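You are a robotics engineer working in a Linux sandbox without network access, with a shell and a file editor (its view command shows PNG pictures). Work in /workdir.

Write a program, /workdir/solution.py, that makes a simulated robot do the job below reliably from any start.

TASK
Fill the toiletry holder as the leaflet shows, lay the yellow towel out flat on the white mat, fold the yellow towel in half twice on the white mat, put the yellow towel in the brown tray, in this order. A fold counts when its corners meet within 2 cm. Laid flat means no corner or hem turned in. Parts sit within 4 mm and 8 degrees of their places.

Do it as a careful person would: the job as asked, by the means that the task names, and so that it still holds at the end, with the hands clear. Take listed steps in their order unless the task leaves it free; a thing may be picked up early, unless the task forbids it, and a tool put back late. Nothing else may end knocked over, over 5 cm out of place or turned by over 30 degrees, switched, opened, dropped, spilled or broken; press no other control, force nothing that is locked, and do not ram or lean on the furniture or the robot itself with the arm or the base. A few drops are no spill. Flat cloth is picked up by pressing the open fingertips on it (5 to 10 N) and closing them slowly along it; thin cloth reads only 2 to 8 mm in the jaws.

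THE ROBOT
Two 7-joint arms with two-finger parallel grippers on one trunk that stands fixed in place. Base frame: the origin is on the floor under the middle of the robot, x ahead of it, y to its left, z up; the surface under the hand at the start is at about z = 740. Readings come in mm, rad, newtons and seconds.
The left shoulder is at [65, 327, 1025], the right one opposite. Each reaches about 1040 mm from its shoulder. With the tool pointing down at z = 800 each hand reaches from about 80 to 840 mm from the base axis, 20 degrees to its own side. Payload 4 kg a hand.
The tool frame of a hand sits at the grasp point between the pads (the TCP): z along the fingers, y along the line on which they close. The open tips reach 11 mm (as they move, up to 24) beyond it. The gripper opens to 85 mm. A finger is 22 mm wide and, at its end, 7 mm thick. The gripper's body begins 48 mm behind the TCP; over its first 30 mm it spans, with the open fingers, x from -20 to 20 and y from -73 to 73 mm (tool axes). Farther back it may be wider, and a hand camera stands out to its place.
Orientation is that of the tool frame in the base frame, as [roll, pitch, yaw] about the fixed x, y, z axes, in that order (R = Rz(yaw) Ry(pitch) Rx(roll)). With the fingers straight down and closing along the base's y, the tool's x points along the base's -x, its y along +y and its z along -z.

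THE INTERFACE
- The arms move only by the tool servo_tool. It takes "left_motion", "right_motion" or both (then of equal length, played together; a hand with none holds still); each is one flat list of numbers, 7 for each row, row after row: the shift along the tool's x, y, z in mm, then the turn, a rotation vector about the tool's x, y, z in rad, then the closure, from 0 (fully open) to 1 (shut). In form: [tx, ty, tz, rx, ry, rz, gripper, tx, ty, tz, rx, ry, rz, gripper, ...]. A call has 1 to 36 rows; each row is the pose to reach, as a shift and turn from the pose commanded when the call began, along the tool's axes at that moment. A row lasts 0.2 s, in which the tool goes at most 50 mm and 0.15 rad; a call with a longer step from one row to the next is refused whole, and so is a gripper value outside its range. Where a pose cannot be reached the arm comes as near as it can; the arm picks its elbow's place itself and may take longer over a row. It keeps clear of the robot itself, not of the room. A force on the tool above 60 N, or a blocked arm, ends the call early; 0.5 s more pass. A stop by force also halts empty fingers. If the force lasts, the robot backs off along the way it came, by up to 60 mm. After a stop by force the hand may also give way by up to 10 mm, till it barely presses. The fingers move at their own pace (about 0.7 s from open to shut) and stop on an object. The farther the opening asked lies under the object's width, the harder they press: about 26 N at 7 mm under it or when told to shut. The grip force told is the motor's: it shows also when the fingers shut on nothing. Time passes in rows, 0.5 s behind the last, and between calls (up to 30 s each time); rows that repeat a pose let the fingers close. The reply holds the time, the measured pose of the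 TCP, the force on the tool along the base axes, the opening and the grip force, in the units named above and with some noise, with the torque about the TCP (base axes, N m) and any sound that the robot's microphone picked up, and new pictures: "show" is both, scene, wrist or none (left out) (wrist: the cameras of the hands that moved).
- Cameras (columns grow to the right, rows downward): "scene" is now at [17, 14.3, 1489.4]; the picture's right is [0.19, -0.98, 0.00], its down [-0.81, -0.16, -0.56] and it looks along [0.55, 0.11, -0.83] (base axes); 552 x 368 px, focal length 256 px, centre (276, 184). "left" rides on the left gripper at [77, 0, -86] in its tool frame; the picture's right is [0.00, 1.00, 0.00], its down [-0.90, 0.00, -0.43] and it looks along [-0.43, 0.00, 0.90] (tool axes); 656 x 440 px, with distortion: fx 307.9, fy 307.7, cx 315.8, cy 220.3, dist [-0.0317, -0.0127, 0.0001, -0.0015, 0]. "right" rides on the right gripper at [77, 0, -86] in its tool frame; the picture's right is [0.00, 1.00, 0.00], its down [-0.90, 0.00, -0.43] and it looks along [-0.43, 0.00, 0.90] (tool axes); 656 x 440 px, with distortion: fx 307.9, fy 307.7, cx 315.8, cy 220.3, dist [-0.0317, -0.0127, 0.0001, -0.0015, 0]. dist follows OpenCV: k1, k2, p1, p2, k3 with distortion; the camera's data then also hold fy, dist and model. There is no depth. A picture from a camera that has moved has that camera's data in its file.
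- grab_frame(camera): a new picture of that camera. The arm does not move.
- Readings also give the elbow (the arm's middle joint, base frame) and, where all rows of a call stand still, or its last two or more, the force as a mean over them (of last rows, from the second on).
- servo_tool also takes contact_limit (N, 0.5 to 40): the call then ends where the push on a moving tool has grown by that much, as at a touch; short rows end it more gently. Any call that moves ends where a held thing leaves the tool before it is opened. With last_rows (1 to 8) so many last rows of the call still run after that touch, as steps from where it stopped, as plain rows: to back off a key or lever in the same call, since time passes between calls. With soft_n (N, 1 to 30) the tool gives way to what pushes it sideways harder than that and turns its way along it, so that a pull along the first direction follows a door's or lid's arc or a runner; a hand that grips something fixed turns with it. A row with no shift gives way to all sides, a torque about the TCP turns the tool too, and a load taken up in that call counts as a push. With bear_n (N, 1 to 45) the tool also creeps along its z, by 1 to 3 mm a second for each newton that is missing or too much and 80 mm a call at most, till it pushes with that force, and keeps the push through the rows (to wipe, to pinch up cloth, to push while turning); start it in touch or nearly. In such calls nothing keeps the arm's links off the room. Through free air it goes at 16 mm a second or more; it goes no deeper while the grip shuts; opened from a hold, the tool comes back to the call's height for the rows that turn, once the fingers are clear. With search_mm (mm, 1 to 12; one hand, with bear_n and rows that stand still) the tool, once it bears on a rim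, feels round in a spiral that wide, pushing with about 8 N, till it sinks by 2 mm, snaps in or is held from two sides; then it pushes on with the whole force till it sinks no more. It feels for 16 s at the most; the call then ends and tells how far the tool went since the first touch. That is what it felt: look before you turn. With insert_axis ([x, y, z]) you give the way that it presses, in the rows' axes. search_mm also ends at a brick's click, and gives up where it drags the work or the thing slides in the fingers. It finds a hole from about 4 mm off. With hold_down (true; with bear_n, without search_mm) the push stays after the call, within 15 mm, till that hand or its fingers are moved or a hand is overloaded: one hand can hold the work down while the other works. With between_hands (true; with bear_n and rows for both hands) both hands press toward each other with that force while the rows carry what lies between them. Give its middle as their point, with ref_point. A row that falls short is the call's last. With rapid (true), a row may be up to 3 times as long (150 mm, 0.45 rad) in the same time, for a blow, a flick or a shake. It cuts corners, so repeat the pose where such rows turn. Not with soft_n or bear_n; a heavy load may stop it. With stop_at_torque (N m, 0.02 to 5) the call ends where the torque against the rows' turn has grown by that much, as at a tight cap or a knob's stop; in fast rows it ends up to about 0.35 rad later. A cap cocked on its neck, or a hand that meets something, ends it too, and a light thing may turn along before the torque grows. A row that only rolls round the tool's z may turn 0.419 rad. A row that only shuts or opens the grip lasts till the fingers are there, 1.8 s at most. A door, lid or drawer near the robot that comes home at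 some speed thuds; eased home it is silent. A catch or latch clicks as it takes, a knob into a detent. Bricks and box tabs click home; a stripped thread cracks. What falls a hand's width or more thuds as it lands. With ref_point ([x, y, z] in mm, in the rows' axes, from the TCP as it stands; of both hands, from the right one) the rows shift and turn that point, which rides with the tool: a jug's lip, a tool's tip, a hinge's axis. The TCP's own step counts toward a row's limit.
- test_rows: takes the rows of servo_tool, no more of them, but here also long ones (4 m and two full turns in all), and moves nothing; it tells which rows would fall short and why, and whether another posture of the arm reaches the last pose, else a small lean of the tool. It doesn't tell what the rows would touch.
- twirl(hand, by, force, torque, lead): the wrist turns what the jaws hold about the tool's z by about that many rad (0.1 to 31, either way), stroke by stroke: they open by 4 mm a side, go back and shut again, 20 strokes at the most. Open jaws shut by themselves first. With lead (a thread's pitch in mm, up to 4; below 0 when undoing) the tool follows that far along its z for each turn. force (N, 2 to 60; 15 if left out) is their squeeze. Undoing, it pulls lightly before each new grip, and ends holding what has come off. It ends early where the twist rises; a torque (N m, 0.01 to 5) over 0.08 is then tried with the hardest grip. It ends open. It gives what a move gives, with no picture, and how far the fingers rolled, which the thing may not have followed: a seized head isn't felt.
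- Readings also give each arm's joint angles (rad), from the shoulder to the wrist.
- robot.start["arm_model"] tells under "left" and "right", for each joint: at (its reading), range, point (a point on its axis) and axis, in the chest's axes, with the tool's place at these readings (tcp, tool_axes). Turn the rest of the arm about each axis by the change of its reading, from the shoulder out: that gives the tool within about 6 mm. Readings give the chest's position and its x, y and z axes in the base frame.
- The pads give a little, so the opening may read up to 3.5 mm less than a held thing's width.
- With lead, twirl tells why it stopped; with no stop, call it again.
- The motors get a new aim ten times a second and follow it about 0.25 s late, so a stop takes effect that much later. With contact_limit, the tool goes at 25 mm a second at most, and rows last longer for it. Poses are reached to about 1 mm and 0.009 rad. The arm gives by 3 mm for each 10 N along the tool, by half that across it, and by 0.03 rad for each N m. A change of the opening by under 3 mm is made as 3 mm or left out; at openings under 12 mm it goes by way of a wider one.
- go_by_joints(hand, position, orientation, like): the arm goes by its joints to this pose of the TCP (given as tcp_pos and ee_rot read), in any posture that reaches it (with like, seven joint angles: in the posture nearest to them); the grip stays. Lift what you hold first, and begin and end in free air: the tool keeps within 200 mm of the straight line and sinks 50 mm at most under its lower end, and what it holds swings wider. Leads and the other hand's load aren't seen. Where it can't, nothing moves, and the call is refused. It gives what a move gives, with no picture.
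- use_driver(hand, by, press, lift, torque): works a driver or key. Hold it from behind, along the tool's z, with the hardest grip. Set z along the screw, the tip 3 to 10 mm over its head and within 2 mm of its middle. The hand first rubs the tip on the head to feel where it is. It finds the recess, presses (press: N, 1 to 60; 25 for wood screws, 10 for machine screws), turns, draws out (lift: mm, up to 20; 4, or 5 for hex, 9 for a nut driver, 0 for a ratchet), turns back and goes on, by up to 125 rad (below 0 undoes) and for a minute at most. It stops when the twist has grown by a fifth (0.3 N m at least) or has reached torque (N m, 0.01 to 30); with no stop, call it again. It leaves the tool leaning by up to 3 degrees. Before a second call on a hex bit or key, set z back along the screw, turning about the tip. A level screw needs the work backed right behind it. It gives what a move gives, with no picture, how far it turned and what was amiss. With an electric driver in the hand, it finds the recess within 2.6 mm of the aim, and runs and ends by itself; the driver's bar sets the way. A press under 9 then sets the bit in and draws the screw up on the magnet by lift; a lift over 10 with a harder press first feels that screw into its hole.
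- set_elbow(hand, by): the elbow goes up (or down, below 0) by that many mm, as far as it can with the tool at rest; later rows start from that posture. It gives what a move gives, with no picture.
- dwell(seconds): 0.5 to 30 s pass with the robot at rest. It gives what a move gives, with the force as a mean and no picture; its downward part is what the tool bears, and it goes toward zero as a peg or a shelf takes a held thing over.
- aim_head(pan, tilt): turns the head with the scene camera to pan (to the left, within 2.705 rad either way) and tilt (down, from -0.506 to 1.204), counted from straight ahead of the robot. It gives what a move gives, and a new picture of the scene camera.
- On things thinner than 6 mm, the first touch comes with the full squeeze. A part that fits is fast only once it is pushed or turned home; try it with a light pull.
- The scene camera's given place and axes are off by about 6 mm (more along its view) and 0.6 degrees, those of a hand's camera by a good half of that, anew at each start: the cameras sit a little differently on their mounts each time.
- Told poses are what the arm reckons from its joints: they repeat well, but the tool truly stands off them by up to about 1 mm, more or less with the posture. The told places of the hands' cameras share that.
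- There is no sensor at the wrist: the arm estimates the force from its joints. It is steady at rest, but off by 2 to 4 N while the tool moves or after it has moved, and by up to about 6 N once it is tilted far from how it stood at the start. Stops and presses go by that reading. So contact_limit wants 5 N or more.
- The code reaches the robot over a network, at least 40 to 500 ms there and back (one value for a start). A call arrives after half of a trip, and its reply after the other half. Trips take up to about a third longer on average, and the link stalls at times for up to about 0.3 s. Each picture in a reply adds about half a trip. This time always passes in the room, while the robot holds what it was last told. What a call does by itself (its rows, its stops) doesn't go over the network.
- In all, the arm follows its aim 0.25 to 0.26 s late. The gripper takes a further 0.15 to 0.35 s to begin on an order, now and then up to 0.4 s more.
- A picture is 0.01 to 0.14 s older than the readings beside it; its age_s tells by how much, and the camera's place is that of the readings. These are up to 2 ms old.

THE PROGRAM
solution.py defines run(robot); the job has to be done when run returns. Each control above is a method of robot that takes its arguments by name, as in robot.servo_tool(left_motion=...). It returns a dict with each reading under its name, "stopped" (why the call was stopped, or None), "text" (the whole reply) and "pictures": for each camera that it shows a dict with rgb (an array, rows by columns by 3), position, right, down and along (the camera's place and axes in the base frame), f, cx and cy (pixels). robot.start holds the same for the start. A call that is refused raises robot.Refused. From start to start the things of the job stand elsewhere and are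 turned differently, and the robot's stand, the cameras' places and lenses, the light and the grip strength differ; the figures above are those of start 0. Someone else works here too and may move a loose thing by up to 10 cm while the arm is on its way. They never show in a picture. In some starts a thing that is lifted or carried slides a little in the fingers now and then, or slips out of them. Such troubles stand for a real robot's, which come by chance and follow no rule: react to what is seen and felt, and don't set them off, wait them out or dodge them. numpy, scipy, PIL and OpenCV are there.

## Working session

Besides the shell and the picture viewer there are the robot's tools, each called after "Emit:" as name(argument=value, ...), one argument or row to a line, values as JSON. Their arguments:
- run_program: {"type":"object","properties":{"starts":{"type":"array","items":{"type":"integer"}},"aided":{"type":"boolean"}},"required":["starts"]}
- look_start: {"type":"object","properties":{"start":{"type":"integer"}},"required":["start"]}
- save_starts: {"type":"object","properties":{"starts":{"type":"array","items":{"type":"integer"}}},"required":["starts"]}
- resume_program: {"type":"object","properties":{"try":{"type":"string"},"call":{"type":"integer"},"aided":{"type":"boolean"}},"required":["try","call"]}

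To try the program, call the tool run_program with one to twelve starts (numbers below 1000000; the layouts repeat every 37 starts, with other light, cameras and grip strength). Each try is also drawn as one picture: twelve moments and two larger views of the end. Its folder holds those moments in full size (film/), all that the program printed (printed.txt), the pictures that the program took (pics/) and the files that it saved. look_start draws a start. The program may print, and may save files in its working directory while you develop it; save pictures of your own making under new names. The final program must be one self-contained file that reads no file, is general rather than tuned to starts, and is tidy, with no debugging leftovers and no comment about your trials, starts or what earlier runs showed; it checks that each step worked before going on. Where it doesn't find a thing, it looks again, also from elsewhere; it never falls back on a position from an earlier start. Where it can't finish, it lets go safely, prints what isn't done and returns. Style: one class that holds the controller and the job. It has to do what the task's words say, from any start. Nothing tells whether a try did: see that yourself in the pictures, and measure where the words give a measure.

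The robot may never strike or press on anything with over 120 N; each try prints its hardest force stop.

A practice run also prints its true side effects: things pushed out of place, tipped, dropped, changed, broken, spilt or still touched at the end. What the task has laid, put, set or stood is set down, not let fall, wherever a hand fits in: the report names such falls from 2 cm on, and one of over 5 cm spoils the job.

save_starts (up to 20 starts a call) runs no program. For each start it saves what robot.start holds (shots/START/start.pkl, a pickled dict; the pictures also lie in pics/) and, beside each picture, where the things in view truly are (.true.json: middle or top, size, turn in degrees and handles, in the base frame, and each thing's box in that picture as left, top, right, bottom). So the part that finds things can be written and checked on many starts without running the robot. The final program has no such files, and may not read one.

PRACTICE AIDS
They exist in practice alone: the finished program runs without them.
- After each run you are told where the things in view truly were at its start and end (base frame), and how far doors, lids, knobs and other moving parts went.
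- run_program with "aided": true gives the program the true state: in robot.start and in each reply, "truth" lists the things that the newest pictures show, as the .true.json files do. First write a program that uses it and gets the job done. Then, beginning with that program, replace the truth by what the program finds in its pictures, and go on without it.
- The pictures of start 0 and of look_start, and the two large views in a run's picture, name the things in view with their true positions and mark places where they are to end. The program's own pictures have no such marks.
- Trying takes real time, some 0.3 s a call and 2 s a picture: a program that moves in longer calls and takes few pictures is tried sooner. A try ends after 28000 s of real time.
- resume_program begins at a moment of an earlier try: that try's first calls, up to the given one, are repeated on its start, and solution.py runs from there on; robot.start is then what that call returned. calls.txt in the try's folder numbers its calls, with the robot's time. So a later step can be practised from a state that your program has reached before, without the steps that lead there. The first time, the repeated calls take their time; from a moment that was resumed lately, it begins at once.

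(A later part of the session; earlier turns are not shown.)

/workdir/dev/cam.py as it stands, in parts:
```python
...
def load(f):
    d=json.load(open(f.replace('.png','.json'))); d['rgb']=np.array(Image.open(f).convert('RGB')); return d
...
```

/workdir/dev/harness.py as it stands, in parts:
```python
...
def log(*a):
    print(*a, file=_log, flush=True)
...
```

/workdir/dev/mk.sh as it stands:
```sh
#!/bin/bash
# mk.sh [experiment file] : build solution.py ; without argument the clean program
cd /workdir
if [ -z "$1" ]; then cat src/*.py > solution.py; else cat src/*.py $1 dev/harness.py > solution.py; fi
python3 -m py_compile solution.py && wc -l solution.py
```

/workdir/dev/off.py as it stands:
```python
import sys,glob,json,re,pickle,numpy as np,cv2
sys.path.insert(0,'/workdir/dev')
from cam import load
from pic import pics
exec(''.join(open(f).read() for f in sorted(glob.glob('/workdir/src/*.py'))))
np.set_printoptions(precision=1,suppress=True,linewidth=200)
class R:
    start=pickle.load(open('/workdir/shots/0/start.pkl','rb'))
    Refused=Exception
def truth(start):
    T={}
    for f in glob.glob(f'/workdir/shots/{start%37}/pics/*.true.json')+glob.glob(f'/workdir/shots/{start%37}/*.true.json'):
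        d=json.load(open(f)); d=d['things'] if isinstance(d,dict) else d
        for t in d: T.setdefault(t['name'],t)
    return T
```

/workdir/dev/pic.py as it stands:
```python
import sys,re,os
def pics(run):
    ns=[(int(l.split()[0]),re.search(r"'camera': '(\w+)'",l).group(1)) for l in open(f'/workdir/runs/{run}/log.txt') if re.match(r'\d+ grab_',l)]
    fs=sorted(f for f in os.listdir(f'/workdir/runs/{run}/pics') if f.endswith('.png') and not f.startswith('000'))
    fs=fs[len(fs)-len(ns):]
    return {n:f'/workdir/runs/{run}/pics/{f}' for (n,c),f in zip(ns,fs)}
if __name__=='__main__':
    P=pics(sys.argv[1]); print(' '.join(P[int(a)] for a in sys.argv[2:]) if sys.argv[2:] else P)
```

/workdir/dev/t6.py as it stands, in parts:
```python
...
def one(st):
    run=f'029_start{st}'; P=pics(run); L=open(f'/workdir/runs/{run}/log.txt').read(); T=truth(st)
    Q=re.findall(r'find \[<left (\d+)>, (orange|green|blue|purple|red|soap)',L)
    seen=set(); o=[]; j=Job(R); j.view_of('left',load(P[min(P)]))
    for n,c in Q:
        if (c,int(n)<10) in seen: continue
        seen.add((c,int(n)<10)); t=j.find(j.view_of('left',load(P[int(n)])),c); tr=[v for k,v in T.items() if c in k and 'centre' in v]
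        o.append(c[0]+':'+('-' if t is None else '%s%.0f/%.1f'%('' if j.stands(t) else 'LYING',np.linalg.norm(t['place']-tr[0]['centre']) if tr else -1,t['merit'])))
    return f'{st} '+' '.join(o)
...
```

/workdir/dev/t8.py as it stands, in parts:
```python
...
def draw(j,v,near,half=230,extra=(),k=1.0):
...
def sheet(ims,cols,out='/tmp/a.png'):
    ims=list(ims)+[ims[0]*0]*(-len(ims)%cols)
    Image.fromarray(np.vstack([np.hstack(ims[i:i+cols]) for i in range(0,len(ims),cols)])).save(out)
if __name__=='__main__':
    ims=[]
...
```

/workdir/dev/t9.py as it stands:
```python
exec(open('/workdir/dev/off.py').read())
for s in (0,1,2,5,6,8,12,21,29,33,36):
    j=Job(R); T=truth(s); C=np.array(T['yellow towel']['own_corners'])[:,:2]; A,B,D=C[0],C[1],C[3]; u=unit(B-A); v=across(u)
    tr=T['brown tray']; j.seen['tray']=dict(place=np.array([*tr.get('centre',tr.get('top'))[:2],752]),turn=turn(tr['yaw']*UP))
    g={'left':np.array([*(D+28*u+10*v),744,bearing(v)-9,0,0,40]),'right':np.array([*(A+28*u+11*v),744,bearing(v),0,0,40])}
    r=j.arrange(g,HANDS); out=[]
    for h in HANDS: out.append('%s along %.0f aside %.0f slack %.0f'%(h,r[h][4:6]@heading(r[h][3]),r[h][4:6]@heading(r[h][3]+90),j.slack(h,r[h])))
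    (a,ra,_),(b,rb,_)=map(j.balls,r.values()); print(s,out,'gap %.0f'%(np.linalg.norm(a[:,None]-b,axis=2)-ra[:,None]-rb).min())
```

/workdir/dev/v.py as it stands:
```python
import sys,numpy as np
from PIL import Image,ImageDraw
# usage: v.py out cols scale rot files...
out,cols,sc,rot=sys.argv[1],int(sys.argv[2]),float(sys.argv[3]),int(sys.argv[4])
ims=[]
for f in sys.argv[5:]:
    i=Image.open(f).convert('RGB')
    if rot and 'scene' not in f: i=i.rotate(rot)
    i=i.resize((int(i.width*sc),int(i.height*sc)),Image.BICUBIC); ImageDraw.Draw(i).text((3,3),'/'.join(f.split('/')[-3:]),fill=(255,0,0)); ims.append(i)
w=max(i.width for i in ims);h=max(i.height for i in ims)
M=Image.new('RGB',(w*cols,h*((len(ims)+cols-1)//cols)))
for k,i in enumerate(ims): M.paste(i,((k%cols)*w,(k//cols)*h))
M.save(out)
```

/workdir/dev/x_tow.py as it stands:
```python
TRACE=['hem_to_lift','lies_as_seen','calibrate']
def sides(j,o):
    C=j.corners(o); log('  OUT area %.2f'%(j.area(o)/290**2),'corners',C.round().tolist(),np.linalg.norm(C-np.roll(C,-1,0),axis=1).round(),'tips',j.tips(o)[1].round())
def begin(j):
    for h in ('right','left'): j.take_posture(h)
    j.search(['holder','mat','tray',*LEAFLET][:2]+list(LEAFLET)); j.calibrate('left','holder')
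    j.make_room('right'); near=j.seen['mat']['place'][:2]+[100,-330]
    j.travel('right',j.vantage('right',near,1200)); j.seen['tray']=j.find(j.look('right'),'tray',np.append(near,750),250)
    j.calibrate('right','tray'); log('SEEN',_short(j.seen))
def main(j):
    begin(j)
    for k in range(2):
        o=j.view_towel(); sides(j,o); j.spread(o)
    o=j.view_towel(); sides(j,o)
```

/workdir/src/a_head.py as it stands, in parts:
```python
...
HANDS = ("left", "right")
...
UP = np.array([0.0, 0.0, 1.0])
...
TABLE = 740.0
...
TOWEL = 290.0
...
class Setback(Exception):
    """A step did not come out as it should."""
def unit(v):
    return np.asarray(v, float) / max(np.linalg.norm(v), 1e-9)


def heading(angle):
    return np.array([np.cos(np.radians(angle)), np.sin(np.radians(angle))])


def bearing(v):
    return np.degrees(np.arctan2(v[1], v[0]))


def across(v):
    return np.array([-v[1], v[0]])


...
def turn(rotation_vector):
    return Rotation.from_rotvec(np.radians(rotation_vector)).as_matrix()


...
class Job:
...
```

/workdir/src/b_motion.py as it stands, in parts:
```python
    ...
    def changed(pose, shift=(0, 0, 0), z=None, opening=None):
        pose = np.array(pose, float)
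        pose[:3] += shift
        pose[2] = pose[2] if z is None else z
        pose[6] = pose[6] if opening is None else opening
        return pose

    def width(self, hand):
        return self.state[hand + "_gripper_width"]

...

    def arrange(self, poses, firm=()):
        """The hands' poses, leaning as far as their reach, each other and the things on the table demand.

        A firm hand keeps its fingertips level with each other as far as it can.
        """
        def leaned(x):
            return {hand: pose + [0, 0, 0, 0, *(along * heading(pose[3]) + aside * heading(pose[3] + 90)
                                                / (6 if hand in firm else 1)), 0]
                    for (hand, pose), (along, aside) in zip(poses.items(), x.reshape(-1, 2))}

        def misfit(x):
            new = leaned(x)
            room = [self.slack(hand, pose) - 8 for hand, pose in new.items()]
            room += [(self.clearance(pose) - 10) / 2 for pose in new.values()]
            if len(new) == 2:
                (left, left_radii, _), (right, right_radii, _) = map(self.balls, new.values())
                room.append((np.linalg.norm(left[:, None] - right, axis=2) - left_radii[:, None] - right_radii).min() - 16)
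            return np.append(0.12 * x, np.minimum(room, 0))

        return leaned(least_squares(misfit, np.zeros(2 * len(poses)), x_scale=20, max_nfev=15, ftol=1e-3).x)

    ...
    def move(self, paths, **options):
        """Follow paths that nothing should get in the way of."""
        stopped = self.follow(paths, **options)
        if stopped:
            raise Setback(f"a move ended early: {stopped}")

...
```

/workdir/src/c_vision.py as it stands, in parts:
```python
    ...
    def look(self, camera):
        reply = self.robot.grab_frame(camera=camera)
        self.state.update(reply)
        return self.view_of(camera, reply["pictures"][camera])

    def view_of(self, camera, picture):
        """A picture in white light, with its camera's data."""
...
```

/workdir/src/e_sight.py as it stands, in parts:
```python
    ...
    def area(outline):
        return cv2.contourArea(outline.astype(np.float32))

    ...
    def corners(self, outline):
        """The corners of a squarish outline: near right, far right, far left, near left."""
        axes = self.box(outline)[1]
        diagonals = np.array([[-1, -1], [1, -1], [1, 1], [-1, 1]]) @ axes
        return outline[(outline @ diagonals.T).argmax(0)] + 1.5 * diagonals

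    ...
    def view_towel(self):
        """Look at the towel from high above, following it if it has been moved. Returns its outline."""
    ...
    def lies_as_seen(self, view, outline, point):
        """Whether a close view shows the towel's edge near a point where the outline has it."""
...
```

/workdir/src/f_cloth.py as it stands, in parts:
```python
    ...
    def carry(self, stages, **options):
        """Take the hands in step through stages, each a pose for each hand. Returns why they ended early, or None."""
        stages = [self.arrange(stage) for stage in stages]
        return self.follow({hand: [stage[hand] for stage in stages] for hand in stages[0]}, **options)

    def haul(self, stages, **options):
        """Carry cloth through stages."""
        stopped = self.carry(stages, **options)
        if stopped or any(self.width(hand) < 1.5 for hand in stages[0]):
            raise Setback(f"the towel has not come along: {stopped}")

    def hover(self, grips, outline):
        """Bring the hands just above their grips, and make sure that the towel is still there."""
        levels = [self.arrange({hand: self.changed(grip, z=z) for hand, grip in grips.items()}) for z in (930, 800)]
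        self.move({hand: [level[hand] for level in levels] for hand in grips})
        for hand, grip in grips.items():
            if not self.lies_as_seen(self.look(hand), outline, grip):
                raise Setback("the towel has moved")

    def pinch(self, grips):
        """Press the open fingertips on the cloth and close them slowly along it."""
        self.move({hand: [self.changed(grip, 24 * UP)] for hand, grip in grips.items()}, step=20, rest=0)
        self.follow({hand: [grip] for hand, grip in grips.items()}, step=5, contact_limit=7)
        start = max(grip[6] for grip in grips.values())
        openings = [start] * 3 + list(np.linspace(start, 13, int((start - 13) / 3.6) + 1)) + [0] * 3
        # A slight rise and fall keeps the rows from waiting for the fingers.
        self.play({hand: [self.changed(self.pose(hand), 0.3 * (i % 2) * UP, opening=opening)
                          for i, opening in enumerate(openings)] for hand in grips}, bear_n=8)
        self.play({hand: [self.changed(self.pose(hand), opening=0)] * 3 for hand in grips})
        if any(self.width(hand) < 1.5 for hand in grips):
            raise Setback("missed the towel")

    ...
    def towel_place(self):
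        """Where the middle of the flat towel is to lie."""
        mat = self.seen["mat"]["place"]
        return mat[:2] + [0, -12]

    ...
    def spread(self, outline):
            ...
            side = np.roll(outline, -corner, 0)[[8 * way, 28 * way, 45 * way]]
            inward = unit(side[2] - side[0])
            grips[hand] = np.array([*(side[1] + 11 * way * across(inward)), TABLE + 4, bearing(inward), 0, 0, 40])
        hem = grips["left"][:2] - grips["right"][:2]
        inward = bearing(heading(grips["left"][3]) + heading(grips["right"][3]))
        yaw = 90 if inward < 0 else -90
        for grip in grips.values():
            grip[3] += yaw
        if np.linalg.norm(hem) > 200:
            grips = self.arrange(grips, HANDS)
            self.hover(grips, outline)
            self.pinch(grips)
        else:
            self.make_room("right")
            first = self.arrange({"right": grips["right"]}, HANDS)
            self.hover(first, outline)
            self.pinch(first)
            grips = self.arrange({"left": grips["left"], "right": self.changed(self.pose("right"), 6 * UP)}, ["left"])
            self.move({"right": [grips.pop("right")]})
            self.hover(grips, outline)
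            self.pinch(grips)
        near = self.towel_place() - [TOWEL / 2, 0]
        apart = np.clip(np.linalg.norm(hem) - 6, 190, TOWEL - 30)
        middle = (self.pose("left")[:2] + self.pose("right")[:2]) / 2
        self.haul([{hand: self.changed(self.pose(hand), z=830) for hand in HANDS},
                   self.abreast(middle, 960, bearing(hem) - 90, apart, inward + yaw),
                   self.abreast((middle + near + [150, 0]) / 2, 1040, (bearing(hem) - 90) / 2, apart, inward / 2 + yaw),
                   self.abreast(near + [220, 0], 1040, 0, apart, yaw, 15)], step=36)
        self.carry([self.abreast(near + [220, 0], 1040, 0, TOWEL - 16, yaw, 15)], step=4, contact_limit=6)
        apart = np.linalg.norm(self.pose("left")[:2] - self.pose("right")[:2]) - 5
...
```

```bash
cd /workdir && python3 - <<'E'
p='src/b_motion.py'; s=open(p).read()
old=s[s.index('        A firm hand keeps'):s.index('        def misfit(x):\n            new = leaned')]
new='''        Hands that are to pinch keep their two fingertips level with each other as far as they can.
        """
        def leaned(x):
            new = {}
            for (hand, pose), (along, aside) in zip(poses.items(), x.reshape(-1, 2)):
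                lean = along * heading(pose[3]) + aside * heading(pose[3] + 90) / (6 if pinching else 1)
                lowest_edge = 7 * np.tanh(along / 15) * heading(pose[3]) * pinching
                new[hand] = pose + [*lowest_edge, 0, 0, *lean, 0]
            return new

'''
s=s.replace(old,new).replace("def arrange(self, poses, firm=()):","def arrange(self, poses, pinching=False):")
open(p,'w').write(s)
p='src/f_cloth.py'; s=open(p).read()
old=s[s.index('        if np.linalg.norm(hem) > 200:'):s.index('        near = self.towel_place() - [TOWEL / 2, 0]')]
s=s.replace(old,'        self.pinch(grips, outline)\n')
old=s[s.index('    def hover'):s.index('        self.move({hand: [self.changed(grip, 24 * UP)]')]
s=s.replace(old,'''    def pinch(self, grips, outline):
        """Press the open fingertips on the cloth and close them slowly along it."""
        grips = self.arrange(grips, pinching=True)
        self.haul_free = None
        self.carry([{hand: self.changed(grip, z=z) for hand, grip in grips.items()} for z in (930, 815)])
        for hand, grip in grips.items():
            if not self.lies_as_seen(self.look(hand), outline, grip):
                raise Setback("the towel has moved")
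''').replace("        self.haul_free = None\n","")
open(p,'w').write(s)
E
sed -i 's/r=j.arrange(g,HANDS)/r=j.arrange(g,True)/' dev/t9.py; python3 dev/t9.py; dev/mk.sh dev/x_tow.py
cat > dev/lg.sh <<'E'
#!/bin/bash
# lg.sh run [from-pattern] : compact log
for f in /workdir/runs/$1*/log.txt; do echo "== $f"; sed -n "/${2:-SEEN}/,\$p" $f | grep -v "^  File\|^    [a-z~^ ]*[~^]\|^    [a-z]\|^SEEN\|grab_\|^mount\|Traceback" | sed 's/servo//; s/\.0\b//g; s/, /,/g' | cut -c1-${3:-230}; done
E
chmod +x dev/lg.sh
```

```text
0 ['left along -13 aside -0 slack 92', 'right along 14 aside -0 slack 40'] gap 16
1 ['left along -3 aside -1 slack 8', 'right along 24 aside 0 slack 21'] gap 16
2 ['left along -21 aside -1 slack 8', 'right along 6 aside -0 slack 8'] gap 16
5 ['left along -17 aside -9 slack 7', 'right along 8 aside 4 slack 7'] gap 15
6 ['left along 3 aside -7 slack 7', 'right along 26 aside 2 slack 8'] gap 15
8 ['left along -6 aside -1 slack 8', 'right along 20 aside 0 slack 48'] gap 16
12 ['left along -13 aside -0 slack 56', 'right along 14 aside -0 slack 17'] gap 16
21 ['left along -20 aside -3 slack 8', 'right along 7 aside 0 slack 8'] gap 15
29 ['left along 12 aside -11 slack 7', 'right along 30 aside 5 slack 8'] gap 15
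33 ['left along -13 aside -12 slack 8', 'right along 9 aside 5 slack 8'] gap 14
36 ['left along 2 aside -5 slack 8', 'right along 27 aside 1 slack 8'] gap 15
1147 solution.py
```

Emit:
run_program(
  starts=[0,29,5],
  aided=true,
)

```text
start 0: the program ran to its end; ended at 169 s after 54 calls; force stops 0; side effects: none; picture: runs/032_start0/film.png
truly, at the start (base frame, mm): toiletry holder middle [435.0, 549.0, 754.0], turned -17.0 degrees; orange hair wash bottle middle [586.0, 602.0, 783.0], turned -42.0 degrees; green hair balm bottle middle [634.0, 525.0, 783.0], turned -119.0 degrees; blue shower gel bottle middle [673.0, 648.0, 783.0], turned 15.0 degrees; purple hand cream bottle middle [402.0, 429.0, 783.0], turned 156.0 degrees; red bath foam bottle middle [633.0, 399.0, 783.0], turned 165.0 degrees; pink soap bar middle [487.0, 404.0, 762.0], turned -100.0 degrees; yellow towel middle [440.0, -202.0, 752.0], its own corners [[359.0, -99.0, 743.0], [433.0, -375.0, 745.0], [514.0, -292.0, 743.0], [450.0, -35.0, 761.0]], 46% lying open; white mat top [530.0, 150.0, 742.0], turned -90.0 degrees; brown tray top [666.0, -171.0, 745.0], turned -71.0 degrees; brown tray middle [666.0, -171.0, 752.0], turned -71.0 degrees
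truly, at the end (base frame, mm): toiletry holder middle [435.0, 549.0, 754.0], turned -17.0 degrees; orange hair wash bottle middle [586.0, 602.0, 783.0], turned -42.0 degrees; green hair balm bottle middle [634.0, 525.0, 783.0], turned -119.0 degrees; blue shower gel bottle middle [673.0, 648.0, 783.0], turned 15.0 degrees; purple hand cream bottle middle [402.0, 429.0, 783.0], turned 156.0 degrees; red bath foam bottle middle [633.0, 399.0, 783.0], turned 165.0 degrees; pink soap bar middle [487.0, 404.0, 762.0], turned -100.0 degrees; yellow towel middle [520.0, 134.0, 745.0], its own corners [[664.0, -19.0, 745.0], [671.0, 272.0, 745.0], [386.0, 279.0, 745.0], [377.0, -5.0, 745.0]], 100% lying open; white mat top [530.0, 150.0, 742.0], turned -90.0 degrees; brown tray top [666.0, -171.0, 745.0], turned -71.0 degrees

start 29: the program ran to its end; ended at 161 s after 52 calls; force stops 0; side effects: none; picture: runs/032_start29/film.png
truly, at the start (base frame, mm): toiletry holder middle [527.0, 329.0, 754.0], turned -99.0 degrees; orange hair wash bottle middle [676.0, 490.0, 783.0], turned 156.0 degrees; green hair balm bottle middle [679.0, 303.0, 783.0], turned -16.0 degrees; blue shower gel bottle middle [805.0, 347.0, 783.0], turned 97.0 degrees; purple hand cream bottle middle [680.0, 404.0, 783.0], turned -157.0 degrees; red bath foam bottle middle [719.0, 221.0, 783.0], turned 24.0 degrees; pink soap bar middle [833.0, 223.0, 762.0], turned 126.0 degrees; yellow towel middle [539.0, -413.0, 752.0], its own corners [[457.0, -311.0, 743.0], [535.0, -586.0, 745.0], [614.0, -502.0, 743.0], [546.0, -246.0, 761.0]], 46% lying open; white mat top [630.0, 0.0, 742.0], turned -90.0 degrees; brown tray top [769.0, -344.0, 745.0], turned -92.0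 degrees; brown tray middle [769.0, -344.0, 752.0], turned -92.0 degrees
truly, at the end (base frame, mm): toiletry holder middle [527.0, 329.0, 754.0], turned -99.0 degrees; orange hair wash bottle middle [676.0, 490.0, 783.0], turned 156.0 degrees; green hair balm bottle middle [679.0, 303.0, 783.0], turned -16.0 degrees; blue shower gel bottle middle [805.0, 347.0, 783.0], turned 97.0 degrees; purple hand cream bottle middle [680.0, 404.0, 783.0], turned -157.0 degrees; red bath foam bottle middle [719.0, 221.0, 783.0], turned 24.0 degrees; pink soap bar middle [833.0, 223.0, 762.0], turned 126.0 degrees; yellow towel middle [625.0, -13.0, 745.0], its own corners [[485.0, -164.0, 745.0], [766.0, -159.0, 745.0], [761.0, 133.0, 745.0], [480.0, 122.0, 746.0]], 99% lying open; white mat top [630.0, 0.0, 742.0], turned -90.0 degrees; brown tray top [769.0, -344.0, 745.0], turned -92.0 degrees

start 5: the program ran to its end; ended at 168 s after 52 calls; force stops 0; side effects: none; picture: runs/032_start5/film.png
truly, at the start (base frame, mm): toiletry holder middle [431.0, 295.0, 754.0], turned -93.0 degrees; orange hair wash bottle middle [496.0, 467.0, 783.0], turned -150.0 degrees; green hair balm bottle middle [662.0, 368.0, 783.0], turned -120.0 degrees; blue shower gel bottle middle [536.0, 191.0, 783.0], turned -69.0 degrees; purple hand cream bottle middle [672.0, 475.0, 783.0], turned 10.0 degrees; red bath foam bottle middle [634.0, 217.0, 783.0], turned 110.0 degrees; pink soap bar middle [575.0, 483.0, 762.0], turned -93.0 degrees; yellow towel middle [431.0, -392.0, 752.0], its own corners [[345.0, -293.0, 743.0], [434.0, -565.0, 745.0], [510.0, -478.0, 743.0], [432.0, -225.0, 761.0]], 46% lying open; white mat top [530.0, 0.0, 742.0],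 turned -90.0 degrees; brown tray top [704.0, -338.0, 745.0], turned -79.0 degrees; brown tray middle [704.0, -338.0, 752.0], turned -79.0 degrees; toiletry leaflet middle [905.0, 139.0, 873.0], turned -79.0 degrees
truly, at the end (base frame, mm): toiletry holder middle [431.0, 295.0, 754.0], turned -93.0 degrees; orange hair wash bottle middle [496.0, 467.0, 783.0], turned -150.0 degrees; green hair balm bottle middle [662.0, 368.0, 783.0], turned -120.0 degrees; blue shower gel bottle middle [536.0, 191.0, 783.0], turned -69.0 degrees; purple hand cream bottle middle [672.0, 475.0, 783.0], turned 10.0 degrees; red bath foam bottle middle [634.0, 217.0, 783.0], turned 110.0 degrees; pink soap bar middle [575.0, 483.0, 762.0], turned -93.0 degrees; yellow towel middle [523.0, -18.0, 745.0], its own corners [[666.0, -173.0, 745.0], [675.0, 119.0, 745.0], [389.0, 127.0, 745.0], [381.0, -159.0, 745.0]], 100% lying open; white mat top [530.0, 0.0, 742.0], turned -90.0 degrees; brown tray top [704.0, -338.0, 745.0], turned -79.0 degrees; brown tray middle [704.0, -338.0, 752.0], turned -79.0 degrees
```

```bash
cd /workdir && dev/lg.sh 032_start0 | cut -c1-200; for s in 29 5; do dev/lg.sh 032_start$s | grep "OUT\|==\|bear\|limit': 6"; done; cat > dev/ort.py <<'E'
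# ort.py run... : orthophotos of the high views of the towel
exec(open('/workdir/dev/t8.py').read().split("if __name__")[0])
ims=[]; cols=int(sys.argv[1])
for run in sys.argv[2:]:
    run,*sel=run.split(':'); P=pics(run); L=open(f'/workdir/runs/{run}/log.txt').read().split('\n'); j=Job(R); T=None; n=None; out=[]
    m=[l for l in L if l.startswith('mount')]
    if m: j.mount={k:np.array(v) for k,v in eval(m[0][6:]).items()}
    for c in HANDS:
        f=[f for k,f in P.items() if c in f]
        if f: j.view_of(c,load(f[0]))
    for l in L:
        if 'TOWEL' in l: T=np.array(eval(l[l.index('['):l.rindex(']')+1]))
        if re.match(r'\d+ grab_',l): n=int(l.split()[0])
        if 'OUT' in l: out.append((n,T))
    for n,T in ([out[int(k)] for k in sel[0].split(',')] if sel else out):
        c='left' if 'left' in P[n] else 'right'
        ims.append(draw(j,j.view_of(c,load(P[n])),T[:,:2].mean(0),half=200,extra=T)); cv2.putText(ims[-1],f'{run} {n}',(4,395),0,0.45,(200,0,0))
sheet(ims,cols)
E
python3 dev/ort.py 3 032_start0:1,2 032_start29:1,2 032_start5:1,2
```

```text
== /workdir/runs/032_start0/log.txt
23   r n19 p[400.5,-232.4,1100.1] F[0.1,-0.2,-1.1] w85.3 g0.1  77.6 117
  OUT area 0.43 corners [[392,-359],[543,-299],[478,-31],[362,-99]] [162. 276. 135. 262.] tips [ 7. 26. 18.  9. 32. 12. 24.]
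  . hem_to_lift [<arr>] -> [421,587]
25   l n18 p[469.6,-62.3,839.1] F[-0.1,-1.6,-0.5] w40 g0 | r n18 p[377.7,-124.3,839.1] F[0.6,-0.1,-0.4] w40.3 g0.1  82.7 125
  . lies_as_seen [<left 26>,<arr>,[465.  -62.8 744.    2.9 -12.9  -0.8  40. ]] -> True
  . lies_as_seen [<right 27>,<arr>,[ 384.3 -122.8  744.    16.1   13.9    4.1   40. ]] -> True
28   l n3 p[471.2,-62.8,791.5] F[-0.5,-0.8,0.9] w40 g0 | r n3 p[378.3,-124.1,790.9] F[0.5,0.8,-0.3] w40.3 g0  84.8 131
29  {'contact_limit': 7} l n6 p[470,-62.7,768.6] F[0.5,-0.4,2.7] w40 g0.1 | r n6 p[379.2,-124.7,768.3] F[-0.2,0,2.5] w40.3 g0.6  86.8 138
      TOWEL [[361,-99,742],[433,-375,745],[514,-292,743],[450,-38,745]] 0.46 773
30  {'bear_n': 8} l n14 p[469.9,-64.6,768.9] F[1.1,-1.4,7.4] w9.3 g26.5 | r n14 p[380.5,-124.4,768.9] F[-0.4,-1.5,8.8] w8.7 g14.4  92.1 162
      TOWEL [[368,-116,741],[427,-360,745],[512,-289,743],[451,-55,743]] 0.43 771
31   l n3 p[469.9,-64.6,768.9] F[1.2,-1.4,7.4] w9.3 g25.5 | r n3 p[380.5,-124.4,768.9] F[-0.4,-1.7,8.9] w8.7 g14.8  93.5 171
32   l n21 p[597.1,230.7,1060.3] F[2.2,-0.9,0.6] w8.1 g23.9 | r n21 p[597.3,40.8,1059.1] F[0.4,-0.1,-1.5] w5.2 g5.3  98.6 203
      TOWEL [[594,19,1027],[636,11,791],[678,250,807],[594,217,1029]] 0.15 1049
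33  {'contact_limit': 6} l n12 p[596.3,245.1,1061.1] F[1,-2.4,0.7] w8.1 g24.1 | r n12 p[596.6,24.5,1061.7] F[0.6,3,-1] w5.2 g5.7 row 7 (right hand): the force on the tool changed by as muc 100.8 212
      TOWEL [[594,5,1029],[615,2,791],[672,262,808],[594,232,1030]] 0.1 1051
34   l n19 p[437,243.8,798.3] F[0.8,-2.8,-0.4] w7.2 g22.1 | r n19 p[436.8,25.4,797.6] F[-0.2,0.6,-0.2] w5.2 g4.9  105.4 232
      TOWEL [[426,5,766],[680,4,745],[678,297,745],[429,231,765]] 0.86 785
35   l n4 p[453.9,243,774.8] F[-3,0,8.7] w7.5 g22.1 | r n4 p[453.6,27.6,773.5] F[-1.2,1.3,0.8] w5.2 g5.1  107 241
      TOWEL [[440,6,745],[680,4,745],[680,296,745],[443,229,746]] 0.83 773
36   l n11 p[422.2,242.3,920.5] F[1.1,-0.9,-0.4] w50.5 g0.1 | r n11 p[421.9,28.1,922.4] F[0.3,0.7,-1] w49.9 g0  110.2 253
      TOWEL [[394,8,745],[680,4,745],[681,296,745],[396,283,745]] 1 754
37   r n28 p[431.1,-480.2,1054] F[0.8,-0.7,-1.8] w49.9 g0.1  116.6 262
38   l n15 p[471.5,134.7,1099.6] F[0.3,-0.8,0.2] w85.3 g0  120.3 268
  OUT area 0.95 corners [[392,7],[679,2],[679,294],[394,284]] [287. 292. 285. 277.] tips [ 2.  5.  6. 10.]
  . hem_to_lift [<arr>] -> [299,585]
40   l n22 p[670.9,264.1,839.1] F[-0.3,-0.1,0.3] w39.7 g0.1 | r n22 p[409.7,257.4,840.2] F[0,-1,-1.9] w41.2 g0.1  126.7 279
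  . lies_as_seen [<left 41>,<arr>,[669.9 264.9 744.    1.6   0.    0.   40. ]] -> True
  . lies_as_seen [<right 42>,<arr>,[409.9 257.  744.   14.4   0.    0.   40. ]] -> True
43   l n3 p[670.6,264.8,792.2] F[1.2,-1.4,1.2] w39.7 g0.1 | r n3 p[410.1,256.5,792.7] F[0.1,-0.7,-0.3] w41.2 g0  128.8 285
44  {'contact_limit': 7} l n6 p[669.4,264.9,768.2] F[0.8,-1.5,2.5] w39.7 g0.4 | r n6 p[410.5,257.7,768.9] F[0.2,0.6,1.4] w34.5 g0  131.6 293
      TOWEL [[394,8,745],[680,4,745],[681,296,744],[397,281,744]] 1 753
45  {'bear_n': 8} l n14 p[670.9,263.9,768.5] F[-0.7,-1.9,7.4] w4.3 g26.1 | r n14 p[410.4,258.6,769.3] F[0.6,0.5,8.3] w5.2 g6  140.3 334
      TOWEL [[396,13,745],[686,19,745],[683,278,743],[400,269,743]] 0.95 758
46   l n3 p[670.9,263.9,768.5] F[-0.7,-1.9,7.6] w4.3 g26.2 | r n3 p[410.4,258.6,769.3] F[0.6,0.6,8.4] w5.2 g5.8  141.7 341
47   l n21 p[596.8,263,1059.1] F[0.6,-1.2,1.4] w4.1 g25.2 | r n21 p[598.4,9.2,1058.6] F[-0.3,1.6,-1.4] w5.2 g5.5  146.7 368
      TOWEL [[615,-13,784],[641,273,792],[599,275,1021],[602,0,1020]] 0.12 1049
48  {'contact_limit': 6} l n4 p[597,270.1,1063.3] F[0.7,-4.8,0.9] w4.1 g26.1 | r n4 p[595.5,0.1,1062.7] F[0.8,5,-1.2] w5.2 g6  148.3 375
      TOWEL [[608,-10,788],[629,275,795],[600,280,1024],[598,-9,1024]] 0.08 1053
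49   l n19 p[437.9,270.1,798.2] F[-0.6,-1.7,1.8] w4.1 g25.9 | r n19 p[438.7,1,799.1] F[1.5,2.7,-0.5] w5.2 g6.6  152.8 399
      TOWEL [[684,-11,745],[681,279,745],[431,280,760],[433,-7,760]] 0.88 788
50   l n4 p[453.9,268.6,773.1] F[-0.5,0.2,6.2] w4.1 g25.9 | r n4 p[453.7,2.4,773.2] F[-1.4,0.1,5.2] w4.3 g25.9  155.1 410
      TOWEL [[679,-13,745],[680,278,745],[440,277,746],[439,-6,746]] 0.85 763
51   l n11 p[421.5,267,921.9] F[-1.2,-2.8,0.7] w49.6 g0 | r n11 p[421.9,2.4,922.3] F[0.7,0.9,-1.5] w50.5 g0  158.2 422
      TOWEL [[664,-19,745],[671,272,745],[386,279,745],[377,-5,745]] 1 754
52   r n28 p[430.8,-479.4,1054.9] F[0.1,1,-1.3] w50.5 g0  164.6 430
53   l n15 p[470.7,134.2,1100.1] F[1.8,-0.4,-0.4] w85.3 g0  168.5 435
  OUT area 0.96 corners [[374,-7],[661,-21],[668,271],[385,279]] [288. 292. 284. 286.] tips [9. 4. 4. 5.]
== /workdir/runs/032_start29/log.txt
  OUT area 0.43 corners [[492,-572],[641,-511],[573,-244],[484,-274]] [161. 276.  94. 298.] tips [ 5. 28. 17. 11. 31. 13. 22.]
28  {'bear_n': 8} l n14 p[566.7,-274.2,770.4] F[-2.6,-0.8,7.6] w4.3 g44.7 | r n14 p[473.2,-339.7,769.1] F[0,-0.4,7.3] w4.3 g44.4  87.7 172
31  {'contact_limit': 6} l n15 p[701.5,110.1,1060.2] F[-1.5,-3.6,1.2] w3.7 g44.7 | r n15 p[702.4,-141.9,1060.7] F[-1.8,2,-1.4] w3.1 g44.7 row 12 (left hand): the force on the tool changed by as muc 98.4 236
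  OUT area 0.94 corners [[503,-167],[781,-164],[782,128],[504,119]] [278. 292. 279. 286.] tips [2. 5. 3. 6.]
43  {'bear_n': 8} l n14 p[534.1,109,769] F[0.2,-1.1,8.1] w4.7 g10.4 | r n14 p[532.9,-152.5,769.1] F[-0.9,-0.9,8] w5.3 g9.6  136.9 368
46  {'contact_limit': 6} l n4 p[699.1,120.4,1064.1] F[0.2,-3.8,-0.6] w4.7 g9.3 | r n4 p[699.2,-153.4,1063.1] F[-2.1,2.6,-1.5] w4.7 g9  143.8 405
  OUT area 0.97 corners [[484,-165],[765,-159],[760,134],[478,123]] [281. 292. 283. 289.] tips [2. 4. 7. 5.]
== /workdir/runs/032_start5/log.txt
  OUT area 0.43 corners [[391,-553],[539,-484],[458,-222],[346,-295]] [163. 275. 135. 262.] tips [ 4. 29. 14. 10. 33. 13. 22.]
28  {'bear_n': 8} l n14 p[452.2,-252.3,770.4] F[0.4,2.4,6.9] w6.5 g10.4 | r n14 p[368.1,-321.6,769.5] F[1.7,0.1,7.1] w6.8 g8.9  93.6 173
31  {'contact_limit': 6} l n12 p[599.8,96.6,1060.7] F[-0.7,-2.2,0.4] w4.7 g22.7 | r n12 p[599.7,-128.7,1061] F[-0.2,1.8,-2.5] w4 g23 row 8 (right hand): the force on the tool changed by as muc 102.1 216
  OUT area 0.96 corners [[403,-145],[686,-143],[684,150],[401,141]] [282. 294. 283. 286.] tips [4. 5. 3. 9.]
43  {'bear_n': 8} l n14 p[676.3,119.5,769.1] F[0.2,0.6,7.7] w4.3 g22.8 | r n14 p[419.4,115.3,768.6] F[-0.6,-0.9,8.4] w4.3 g22.8  141.2 339
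46  {'contact_limit': 6} l n5 p[599.3,119.7,1062.4] F[0,-3.7,-1.1] w4 g22.8 | r n5 p[599.4,-150.1,1063.8] F[0.9,4.2,-3] w4.3 g22.8  149 380
  OUT area 0.97 corners [[378,-160],[665,-174],[674,118],[387,127]] [287. 293. 287. 288.] tips [10.  4.  8.  2.]
```

View /tmp/a.png

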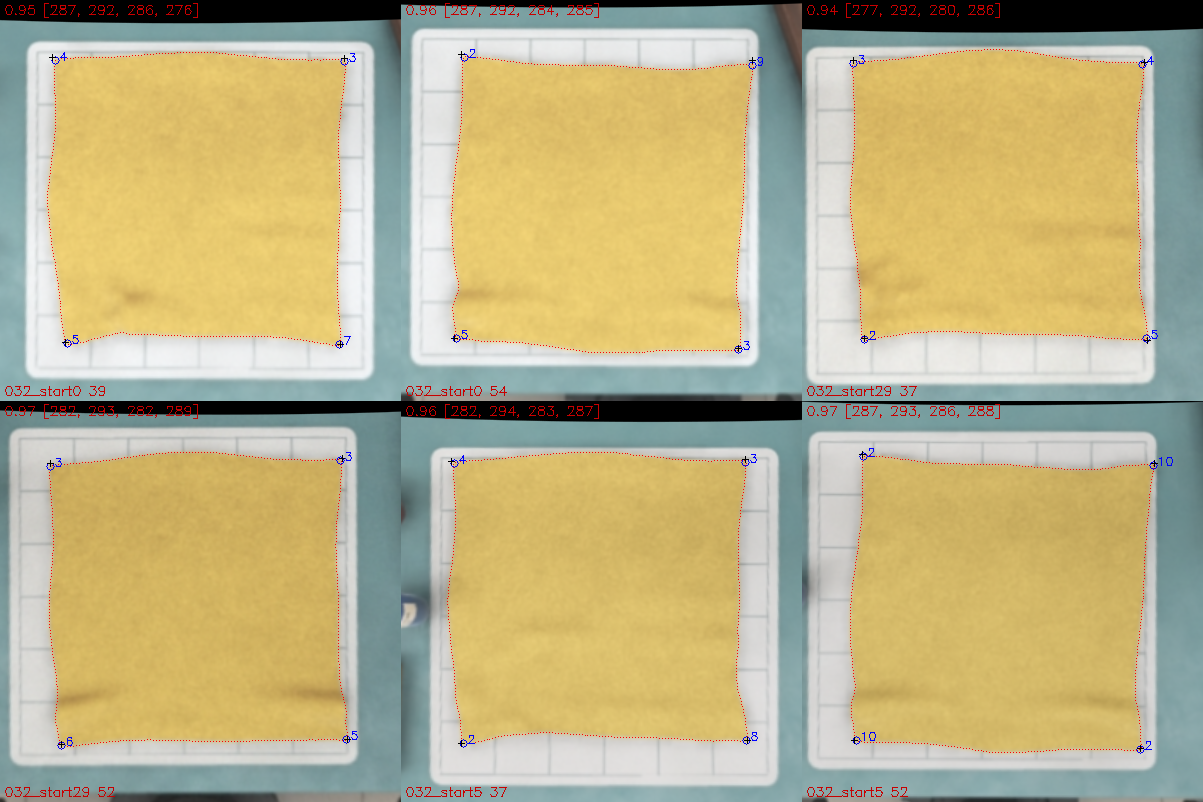

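```bash
cd /workdir && cat > src/g_fold.py <<'E'

    # ---------------------------------------------------------------- folding the towel

    def fold(self, outline, layers):
        """Carry a hem over onto the opposite one: the left hem of the flat towel, the near end of the strip."""
        left, right, right_goal, left_goal = np.roll(self.corners(outline), -1 - layers, 0)
        hems = {"left": (left, left_goal, 1), "right": (right, right_goal, -1)}
        way = unit(left_goal + right_goal - left - right)
        P = PAR[layers]
        inset = P['inset']

        def stage(share, along, z, lean, opening=0.0):
            poses = {}
            for hand, (start, goal, side) in hems.items():
                tips = start + share * (goal - start) + along * way - side * inset * across(way)
                yaw, aside = (90, 0) if layers == 1 else (90 * side, -12 * side)
                poses[hand] = np.array([*tips, TABLE + z, bearing(way) + yaw, *(lean * way + aside * across(way)), opening])
            return poses

        self.pinch(stage(0, P['W'] / 2 - P['out'], 4 * layers, P['lean'], P['W']), outline)
        self.haul([stage(0, 21, 35, P['lean']), stage(0.27, 0, 80, 5), stage(0.51, 0, P['peak'], 0)], step=20)
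        for hand in HANDS: self.look(hand)
        self.haul([stage(0.76, 0, 80, 0), *(stage(1, *p) for p in P['land'])], step=20)
        for hand in HANDS: self.look(hand)
        end = P['land'][-1]
        self.carry([stage(1, *end, P['open'])] * 3, rest=0)
        self.carry([stage(1, end[0], 60, end[2], P['open']), stage(1, end[0], 150, 0, P['open'])], step=20)
        self.towel = (3 * (left_goal + right_goal) + left + right) / 8
E
cat > dev/res.py <<'E'
# res.py run : code that restores the job's knowledge for a resumed try
import sys; exec(open('/workdir/dev/off.py').read())
run=sys.argv[1]; s=int(run.split('start')[1]); L=open(f'/workdir/runs/{run}/log.txt').read().split('\n')
m=[l for l in L if l.startswith('mount')][0][6:]; seen={}
for n,t in truth(s).items():
    k=n.split()[0] if 'bottle' in n else next((k for k in('soap','holder','mat','tray') if k in n and 'goal' not in n),None)
    if k: seen[k]=(t.get('centre',t.get('top'))[:2]+[{'mat':741,'tray':752}.get(k) or t['centre'][2]],t['yaw']+90*(k in('mat','tray')))
print(f'''
def restore(j):
    j.mount={{k:np.array(v) for k,v in {m}.items()}}
    j.seen={{k:dict(place=np.array(p,float),turn=turn(y*UP)) for k,(p,y) in {seen}.items()}}
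    for h in HANDS: j.opening[h]=0 if j.state[h+'_grip_force']>4 else j.width(h)
    j.towel=j.seen['mat']['place'][:2]
def sides(j,o):
    C=j.corners(o); log('  OUT area %.2f'%(j.area(o)/290**2),'corners',C.round().tolist(),np.linalg.norm(C-np.roll(C,-1,0),axis=1).round(),'tips',j.tips(o)[1].round())
    T=np.array(j.robot.truth['yellow towel']['own_corners'])[:,:2]; print('gaps',sorted(int(round(np.linalg.norm(T[i]-T[k]))) for i in range(4) for k in range(i)),T.astype(int).tolist())
''')
E
cat > dev/x_f.py <<'E'
TRACE=[]
PAR={1:dict(inset=12,W=38,out=3,lean=6,peak=125,land=[(-35,32,-5),(-25,17,-10)],open=50),
     2:dict(inset=19,W=38,out=3,lean=9,peak=125,land=[(-38,40,-5),(-30,25,-10)],open=50)}
def main(j):
    restore(j)
    for k in (1,2):
        o=j.view_towel(); sides(j,o); j.fold(o,k)
    o=j.view_towel(); sides(j,o)
E
python3 dev/res.py 032_start0 > /tmp/r.py; dev/mk.sh "/tmp/r.py dev/x_f.py"; sed -n 36,40p runs/032_start0/calls.txt
```

```text
1179 solution.py
36 110.2 s servo_tool
37 116.6 s servo_tool
38 120.3 s servo_tool
39 120.6 s grab_frame
40 126.7 s servo_tool
```

Emit:
resume_program(
  try="runs/032_start0",
  call=38,
  aided=true,
)

```text
start 0: the program ran to its end; ended at 202 s after 38 calls; force stops 0; side effects: none; picture: runs/033_start0/film.png
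truly, at the start (base frame, mm): toiletry holder middle [435.0, 549.0, 754.0], turned -17.0 degrees; orange hair wash bottle middle [586.0, 602.0, 783.0], turned -42.0 degrees; green hair balm bottle middle [634.0, 525.0, 783.0], turned -119.0 degrees; blue shower gel bottle middle [673.0, 648.0, 783.0], turned 15.0 degrees; purple hand cream bottle middle [402.0, 429.0, 783.0], turned 156.0 degrees; red bath foam bottle middle [633.0, 399.0, 783.0], turned 165.0 degrees; pink soap bar middle [487.0, 404.0, 762.0], turned -100.0 degrees; yellow towel middle [440.0, -202.0, 752.0], its own corners [[359.0, -99.0, 743.0], [433.0, -375.0, 745.0], [514.0, -292.0, 743.0], [450.0, -35.0, 761.0]], 46% lying open; white mat top [530.0, 150.0, 742.0], turned -90.0 degrees; brown tray top [666.0, -171.0, 745.0], turned -71.0 degrees; brown tray middle [666.0, -171.0, 752.0], turned -71.0 degrees
truly, at the end (base frame, mm): toiletry holder middle [435.0, 549.0, 754.0], turned -17.0 degrees; orange hair wash bottle middle [586.0, 602.0, 783.0], turned -42.0 degrees; green hair balm bottle middle [634.0, 525.0, 783.0], turned -119.0 degrees; blue shower gel bottle middle [673.0, 648.0, 783.0], turned 15.0 degrees; purple hand cream bottle middle [402.0, 429.0, 783.0], turned 156.0 degrees; red bath foam bottle middle [633.0, 399.0, 783.0], turned 165.0 degrees; pink soap bar middle [487.0, 404.0, 762.0], turned -100.0 degrees; yellow towel middle [609.0, 73.0, 755.0], its own corners [[663.0, 0.0, 760.0], [670.0, 16.0, 745.0], [659.0, -10.0, 745.0], [684.0, -9.0, 751.0]], 29% lying open; white mat top [530.0, 150.0, 742.0], turned -90.0 degrees; brown tray top [666.0, -171.0, 745.0], turned -71.0 degrees; brown tray middle [666.0, -171.0, 752.0], turned -71.0 degrees
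gaps [275, 285, 286, 292, 398, 407] [[394, 8], [680, 4], [681, 296], [396, 283]]
gaps [9, 28, 280, 289, 289, 298] [[398, 6], [687, 17], [678, -10], [389, 4]]
gaps [11, 17, 23, 25, 28, 29] [[663, 0], [670, 16], [659, -10], [684, -9]]
```

```bash
cd /workdir && dev/lg.sh 033 "OUT" 190; python3 dev/v.py /tmp/a.png 3 0.66 0 $(ls runs/033_start0/pics/*.png | tail -15 | sed -n '4,8p;11,15p') runs/033_start0/film/*1[01]*.png; ls runs/033_start0/film
```

```text
== /workdir/runs/033_start0/log.txt
  OUT area 0.95 corners [[392,7],[678,1],[680,293],[394,283]] [287. 292. 286. 276.] tips [3. 5. 6. 9.]
3   l n22 p[666.9,280.3,838.2] F[-0.8,-1.1,1.1] w38 g0 | r n22 p[405.8,268.5,838.2] F[1,0.6,-0.9] w38 g0  127.4 8
6   l n3 p[668.4,279.4,792.2] F[-0.5,-1.3,1.9] w38 g0.1 | r n3 p[405.1,269.3,792.1] F[-0.5,0.3,-1.2] w38 g0  129.6 12
7  {'contact_limit': 7} l n6 p[667.5,280.5,767.5] F[-1.3,-0.6,1.8] w38 g0 | r n6 p[406.5,269.1,768.1] F[0,-0.2,1.2] w38 g0.1  131.5 16
      TOWEL [[394,8,745],[680,4,745],[681,295,744],[396,283,745]] 1 755
8  {'bear_n': 8} l n13 p[669.6,277.6,767.2] F[-1.3,-3.2,8.3] w6.4 g9.6 | r n13 p[407.5,270.1,768.4] F[-0.4,1.4,8.3] w4.3 g26.3  142 68
      TOWEL [[397,8,745],[687,16,745],[683,277,746],[397,269,745]] 0.95 759
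9   l n3 p[669.6,277.6,767.2] F[-1.3,-3.2,8.3] w6.4 g9.7 | r n3 p[407.5,270.2,768.4] F[-0.5,1.6,8.2] w4.3 g25.7  143.4 76
10   l n12 p[666.8,146.3,881.8] F[-0.5,-0.8,0.6] w4.3 g25.7 | r n12 p[405.4,141.2,882.4] F[-0.1,0.9,-1.9] w4.1 g26  146.7 93
      TOWEL [[397,8,745],[688,17,745],[680,148,860],[391,142,861]] 0.54 874
      TOWEL [[397,8,745],[688,17,745],[680,148,861],[391,142,861]] 0.54 874
      TOWEL [[397,8,745],[688,17,745],[680,148,861],[391,142,861]] 0.54 875
13   l n10 p[665.8,22,780.2] F[-0.2,1.1,1.6] w4.3 g25.7 | r n10 p[404.4,27.2,780.9] F[0.8,0.4,-1.9] w4.1 g26.3  150.4 115
      TOWEL [[398,6,745],[687,17,745],[680,27,760],[390,32,760]] 0.48 772
      TOWEL [[398,6,745],[687,17,745],[680,27,761],[390,32,760]] 0.48 773
16   l n3 p[666.3,23,781.2] F[0,1.7,1.9] w49.9 g0.1 | r n3 p[404,27.2,780.4] F[0.6,-0.4,-1.3] w50.5 g0  153.2 132
      TOWEL [[398,6,745],[687,17,745],[671,5,778],[390,10,767]] 0.55 778
17   l n9 p[665.3,27.1,914.1] F[0.8,-0.9,1.7] w49.6 g0 | r n9 p[403.2,31.8,914.5] F[0.2,-0.1,-0.9] w50.5 g0.1  155.8 140
      TOWEL [[398,6,745],[687,17,745],[678,-10,749],[389,4,758]] 0.57 759
18   r n15 p[431.9,-480.3,1052.6] F[0.4,0.5,-1.5] w50.5 g0.1  159.6 146
19   l n8 p[478,76,1099.4] F[0.3,-0.4,1.2] w85.3 g0  162 150
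  OUT area 0.53 corners [[384,1],[677,-13],[691,146],[394,147]] [294. 160. 296. 146.] tips [6. 7. 3. 6.]
21   l n17 p[405.7,131.9,837.9] F[0.3,0,-0.1] w38 g0 | r n17 p[398,14.7,839.3] F[0.1,0.6,-0.6] w37.1 g0  166.8 156
24   l n3 p[406.5,132.2,794.9] F[1.8,0,0] w38 g0.2 | r n3 p[396.7,14.1,795.2] F[0.8,0.6,-0.5] w37.1 g0.1  169.2 161
25  {'contact_limit': 7} l n6 p[405.8,131.7,771.7] F[1.9,-2.2,0] w38 g0 | r n6 p[395.9,14.7,770.8] F[0.9,-1.1,-0.5] w37.1 g0  171.1 165
      TOWEL [[397,8,745],[686,16,745],[677,-10,749],[389,4,753]] 0.57 759
26  {'bear_n': 8} l n13 p[409.2,130.7,770.8] F[0.9,0.5,9.8] w7.5 g9.6 | r n13 p[398.7,16.4,769.1] F[1.8,-2.2,8.6] w6.4 g9.3  180.7 206
      TOWEL [[401,10,746],[675,17,745],[665,-9,748],[400,7,762]] 0.54 771
27   l n3 p[409.2,130.7,770.8] F[1,0.5,9.7] w7.5 g10.2 | r n3 p[398.7,16.4,769.1] F[1.8,-2.1,8.5] w6.4 g10  182.1 214
28   l n12 p[543.5,130.3,882.7] F[-1.2,-4.8,-0.4] w6.1 g5.4 | r n12 p[532.8,10,883.4] F[1.8,4.2,-1.5] w4.1 g25.5  185.3 226
      TOWEL [[532,4,860],[673,18,745],[663,-8,748],[532,1,876]] 0.31 882
31   l n10 p[663.7,128.6,789.3] F[-2.2,-10.5,0.6] w6.1 g5.6 | r n10 p[650.8,4.3,790.3] F[1.9,9.1,-0.5] w4.1 g25.5  188.8 246
      TOWEL [[647,-2,767],[673,21,745],[664,-6,748],[650,-5,783]] 0.26 788
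      TOWEL [[647,-2,767],[673,21,745],[664,-6,747],[650,-5,782]] 0.26 788
      TOWEL [[647,-2,767],[673,21,745],[664,-6,747],[650,-5,782]] 0.26 788
34   l n3 p[666.1,138.9,787.2] F[-1,-3.4,0.3] w50.5 g0 | r n3 p[651.8,-4.2,784.9] F[0.4,1.1,-1.8] w49.9 g0.1  191.5 259
      TOWEL [[656,-1,769],[670,16,745],[659,-11,748],[671,-3,784]] 0.29 784
35   l n8 p[660.1,133.5,913.4] F[0,-1.6,-0.4] w50.5 g0 | r n8 p[647.3,1.9,914] F[-0.6,-0.7,-0.7] w49.9 g0.1  193.9 266
      TOWEL [[663,0,760],[670,16,745],[659,-10,745],[684,-9,751]] 0.29 777
36   r n15 p[428.2,-479.8,1054.5] F[0.9,1.1,-0.5] w49.9 g0.1  197.7 271
37   l n15 p[553,68.7,1100.4] F[1.3,-1.3,1.6] w85.3 g0.1  201.4 274
  OUT area 0.28 corners [[530,-8],[683,-13],[677,145],[544,152]] [154. 158. 132. 161.] tips [ 6. 37. 21. 10. 10.]
00_0s.png
01_25s.png
02_42s.png
03_55s.png
04_71s.png
05_83s.png
06_105s.png
07_127s.png
08_150s.png
09_169s.png
10_192s.png
11_202s.png
```

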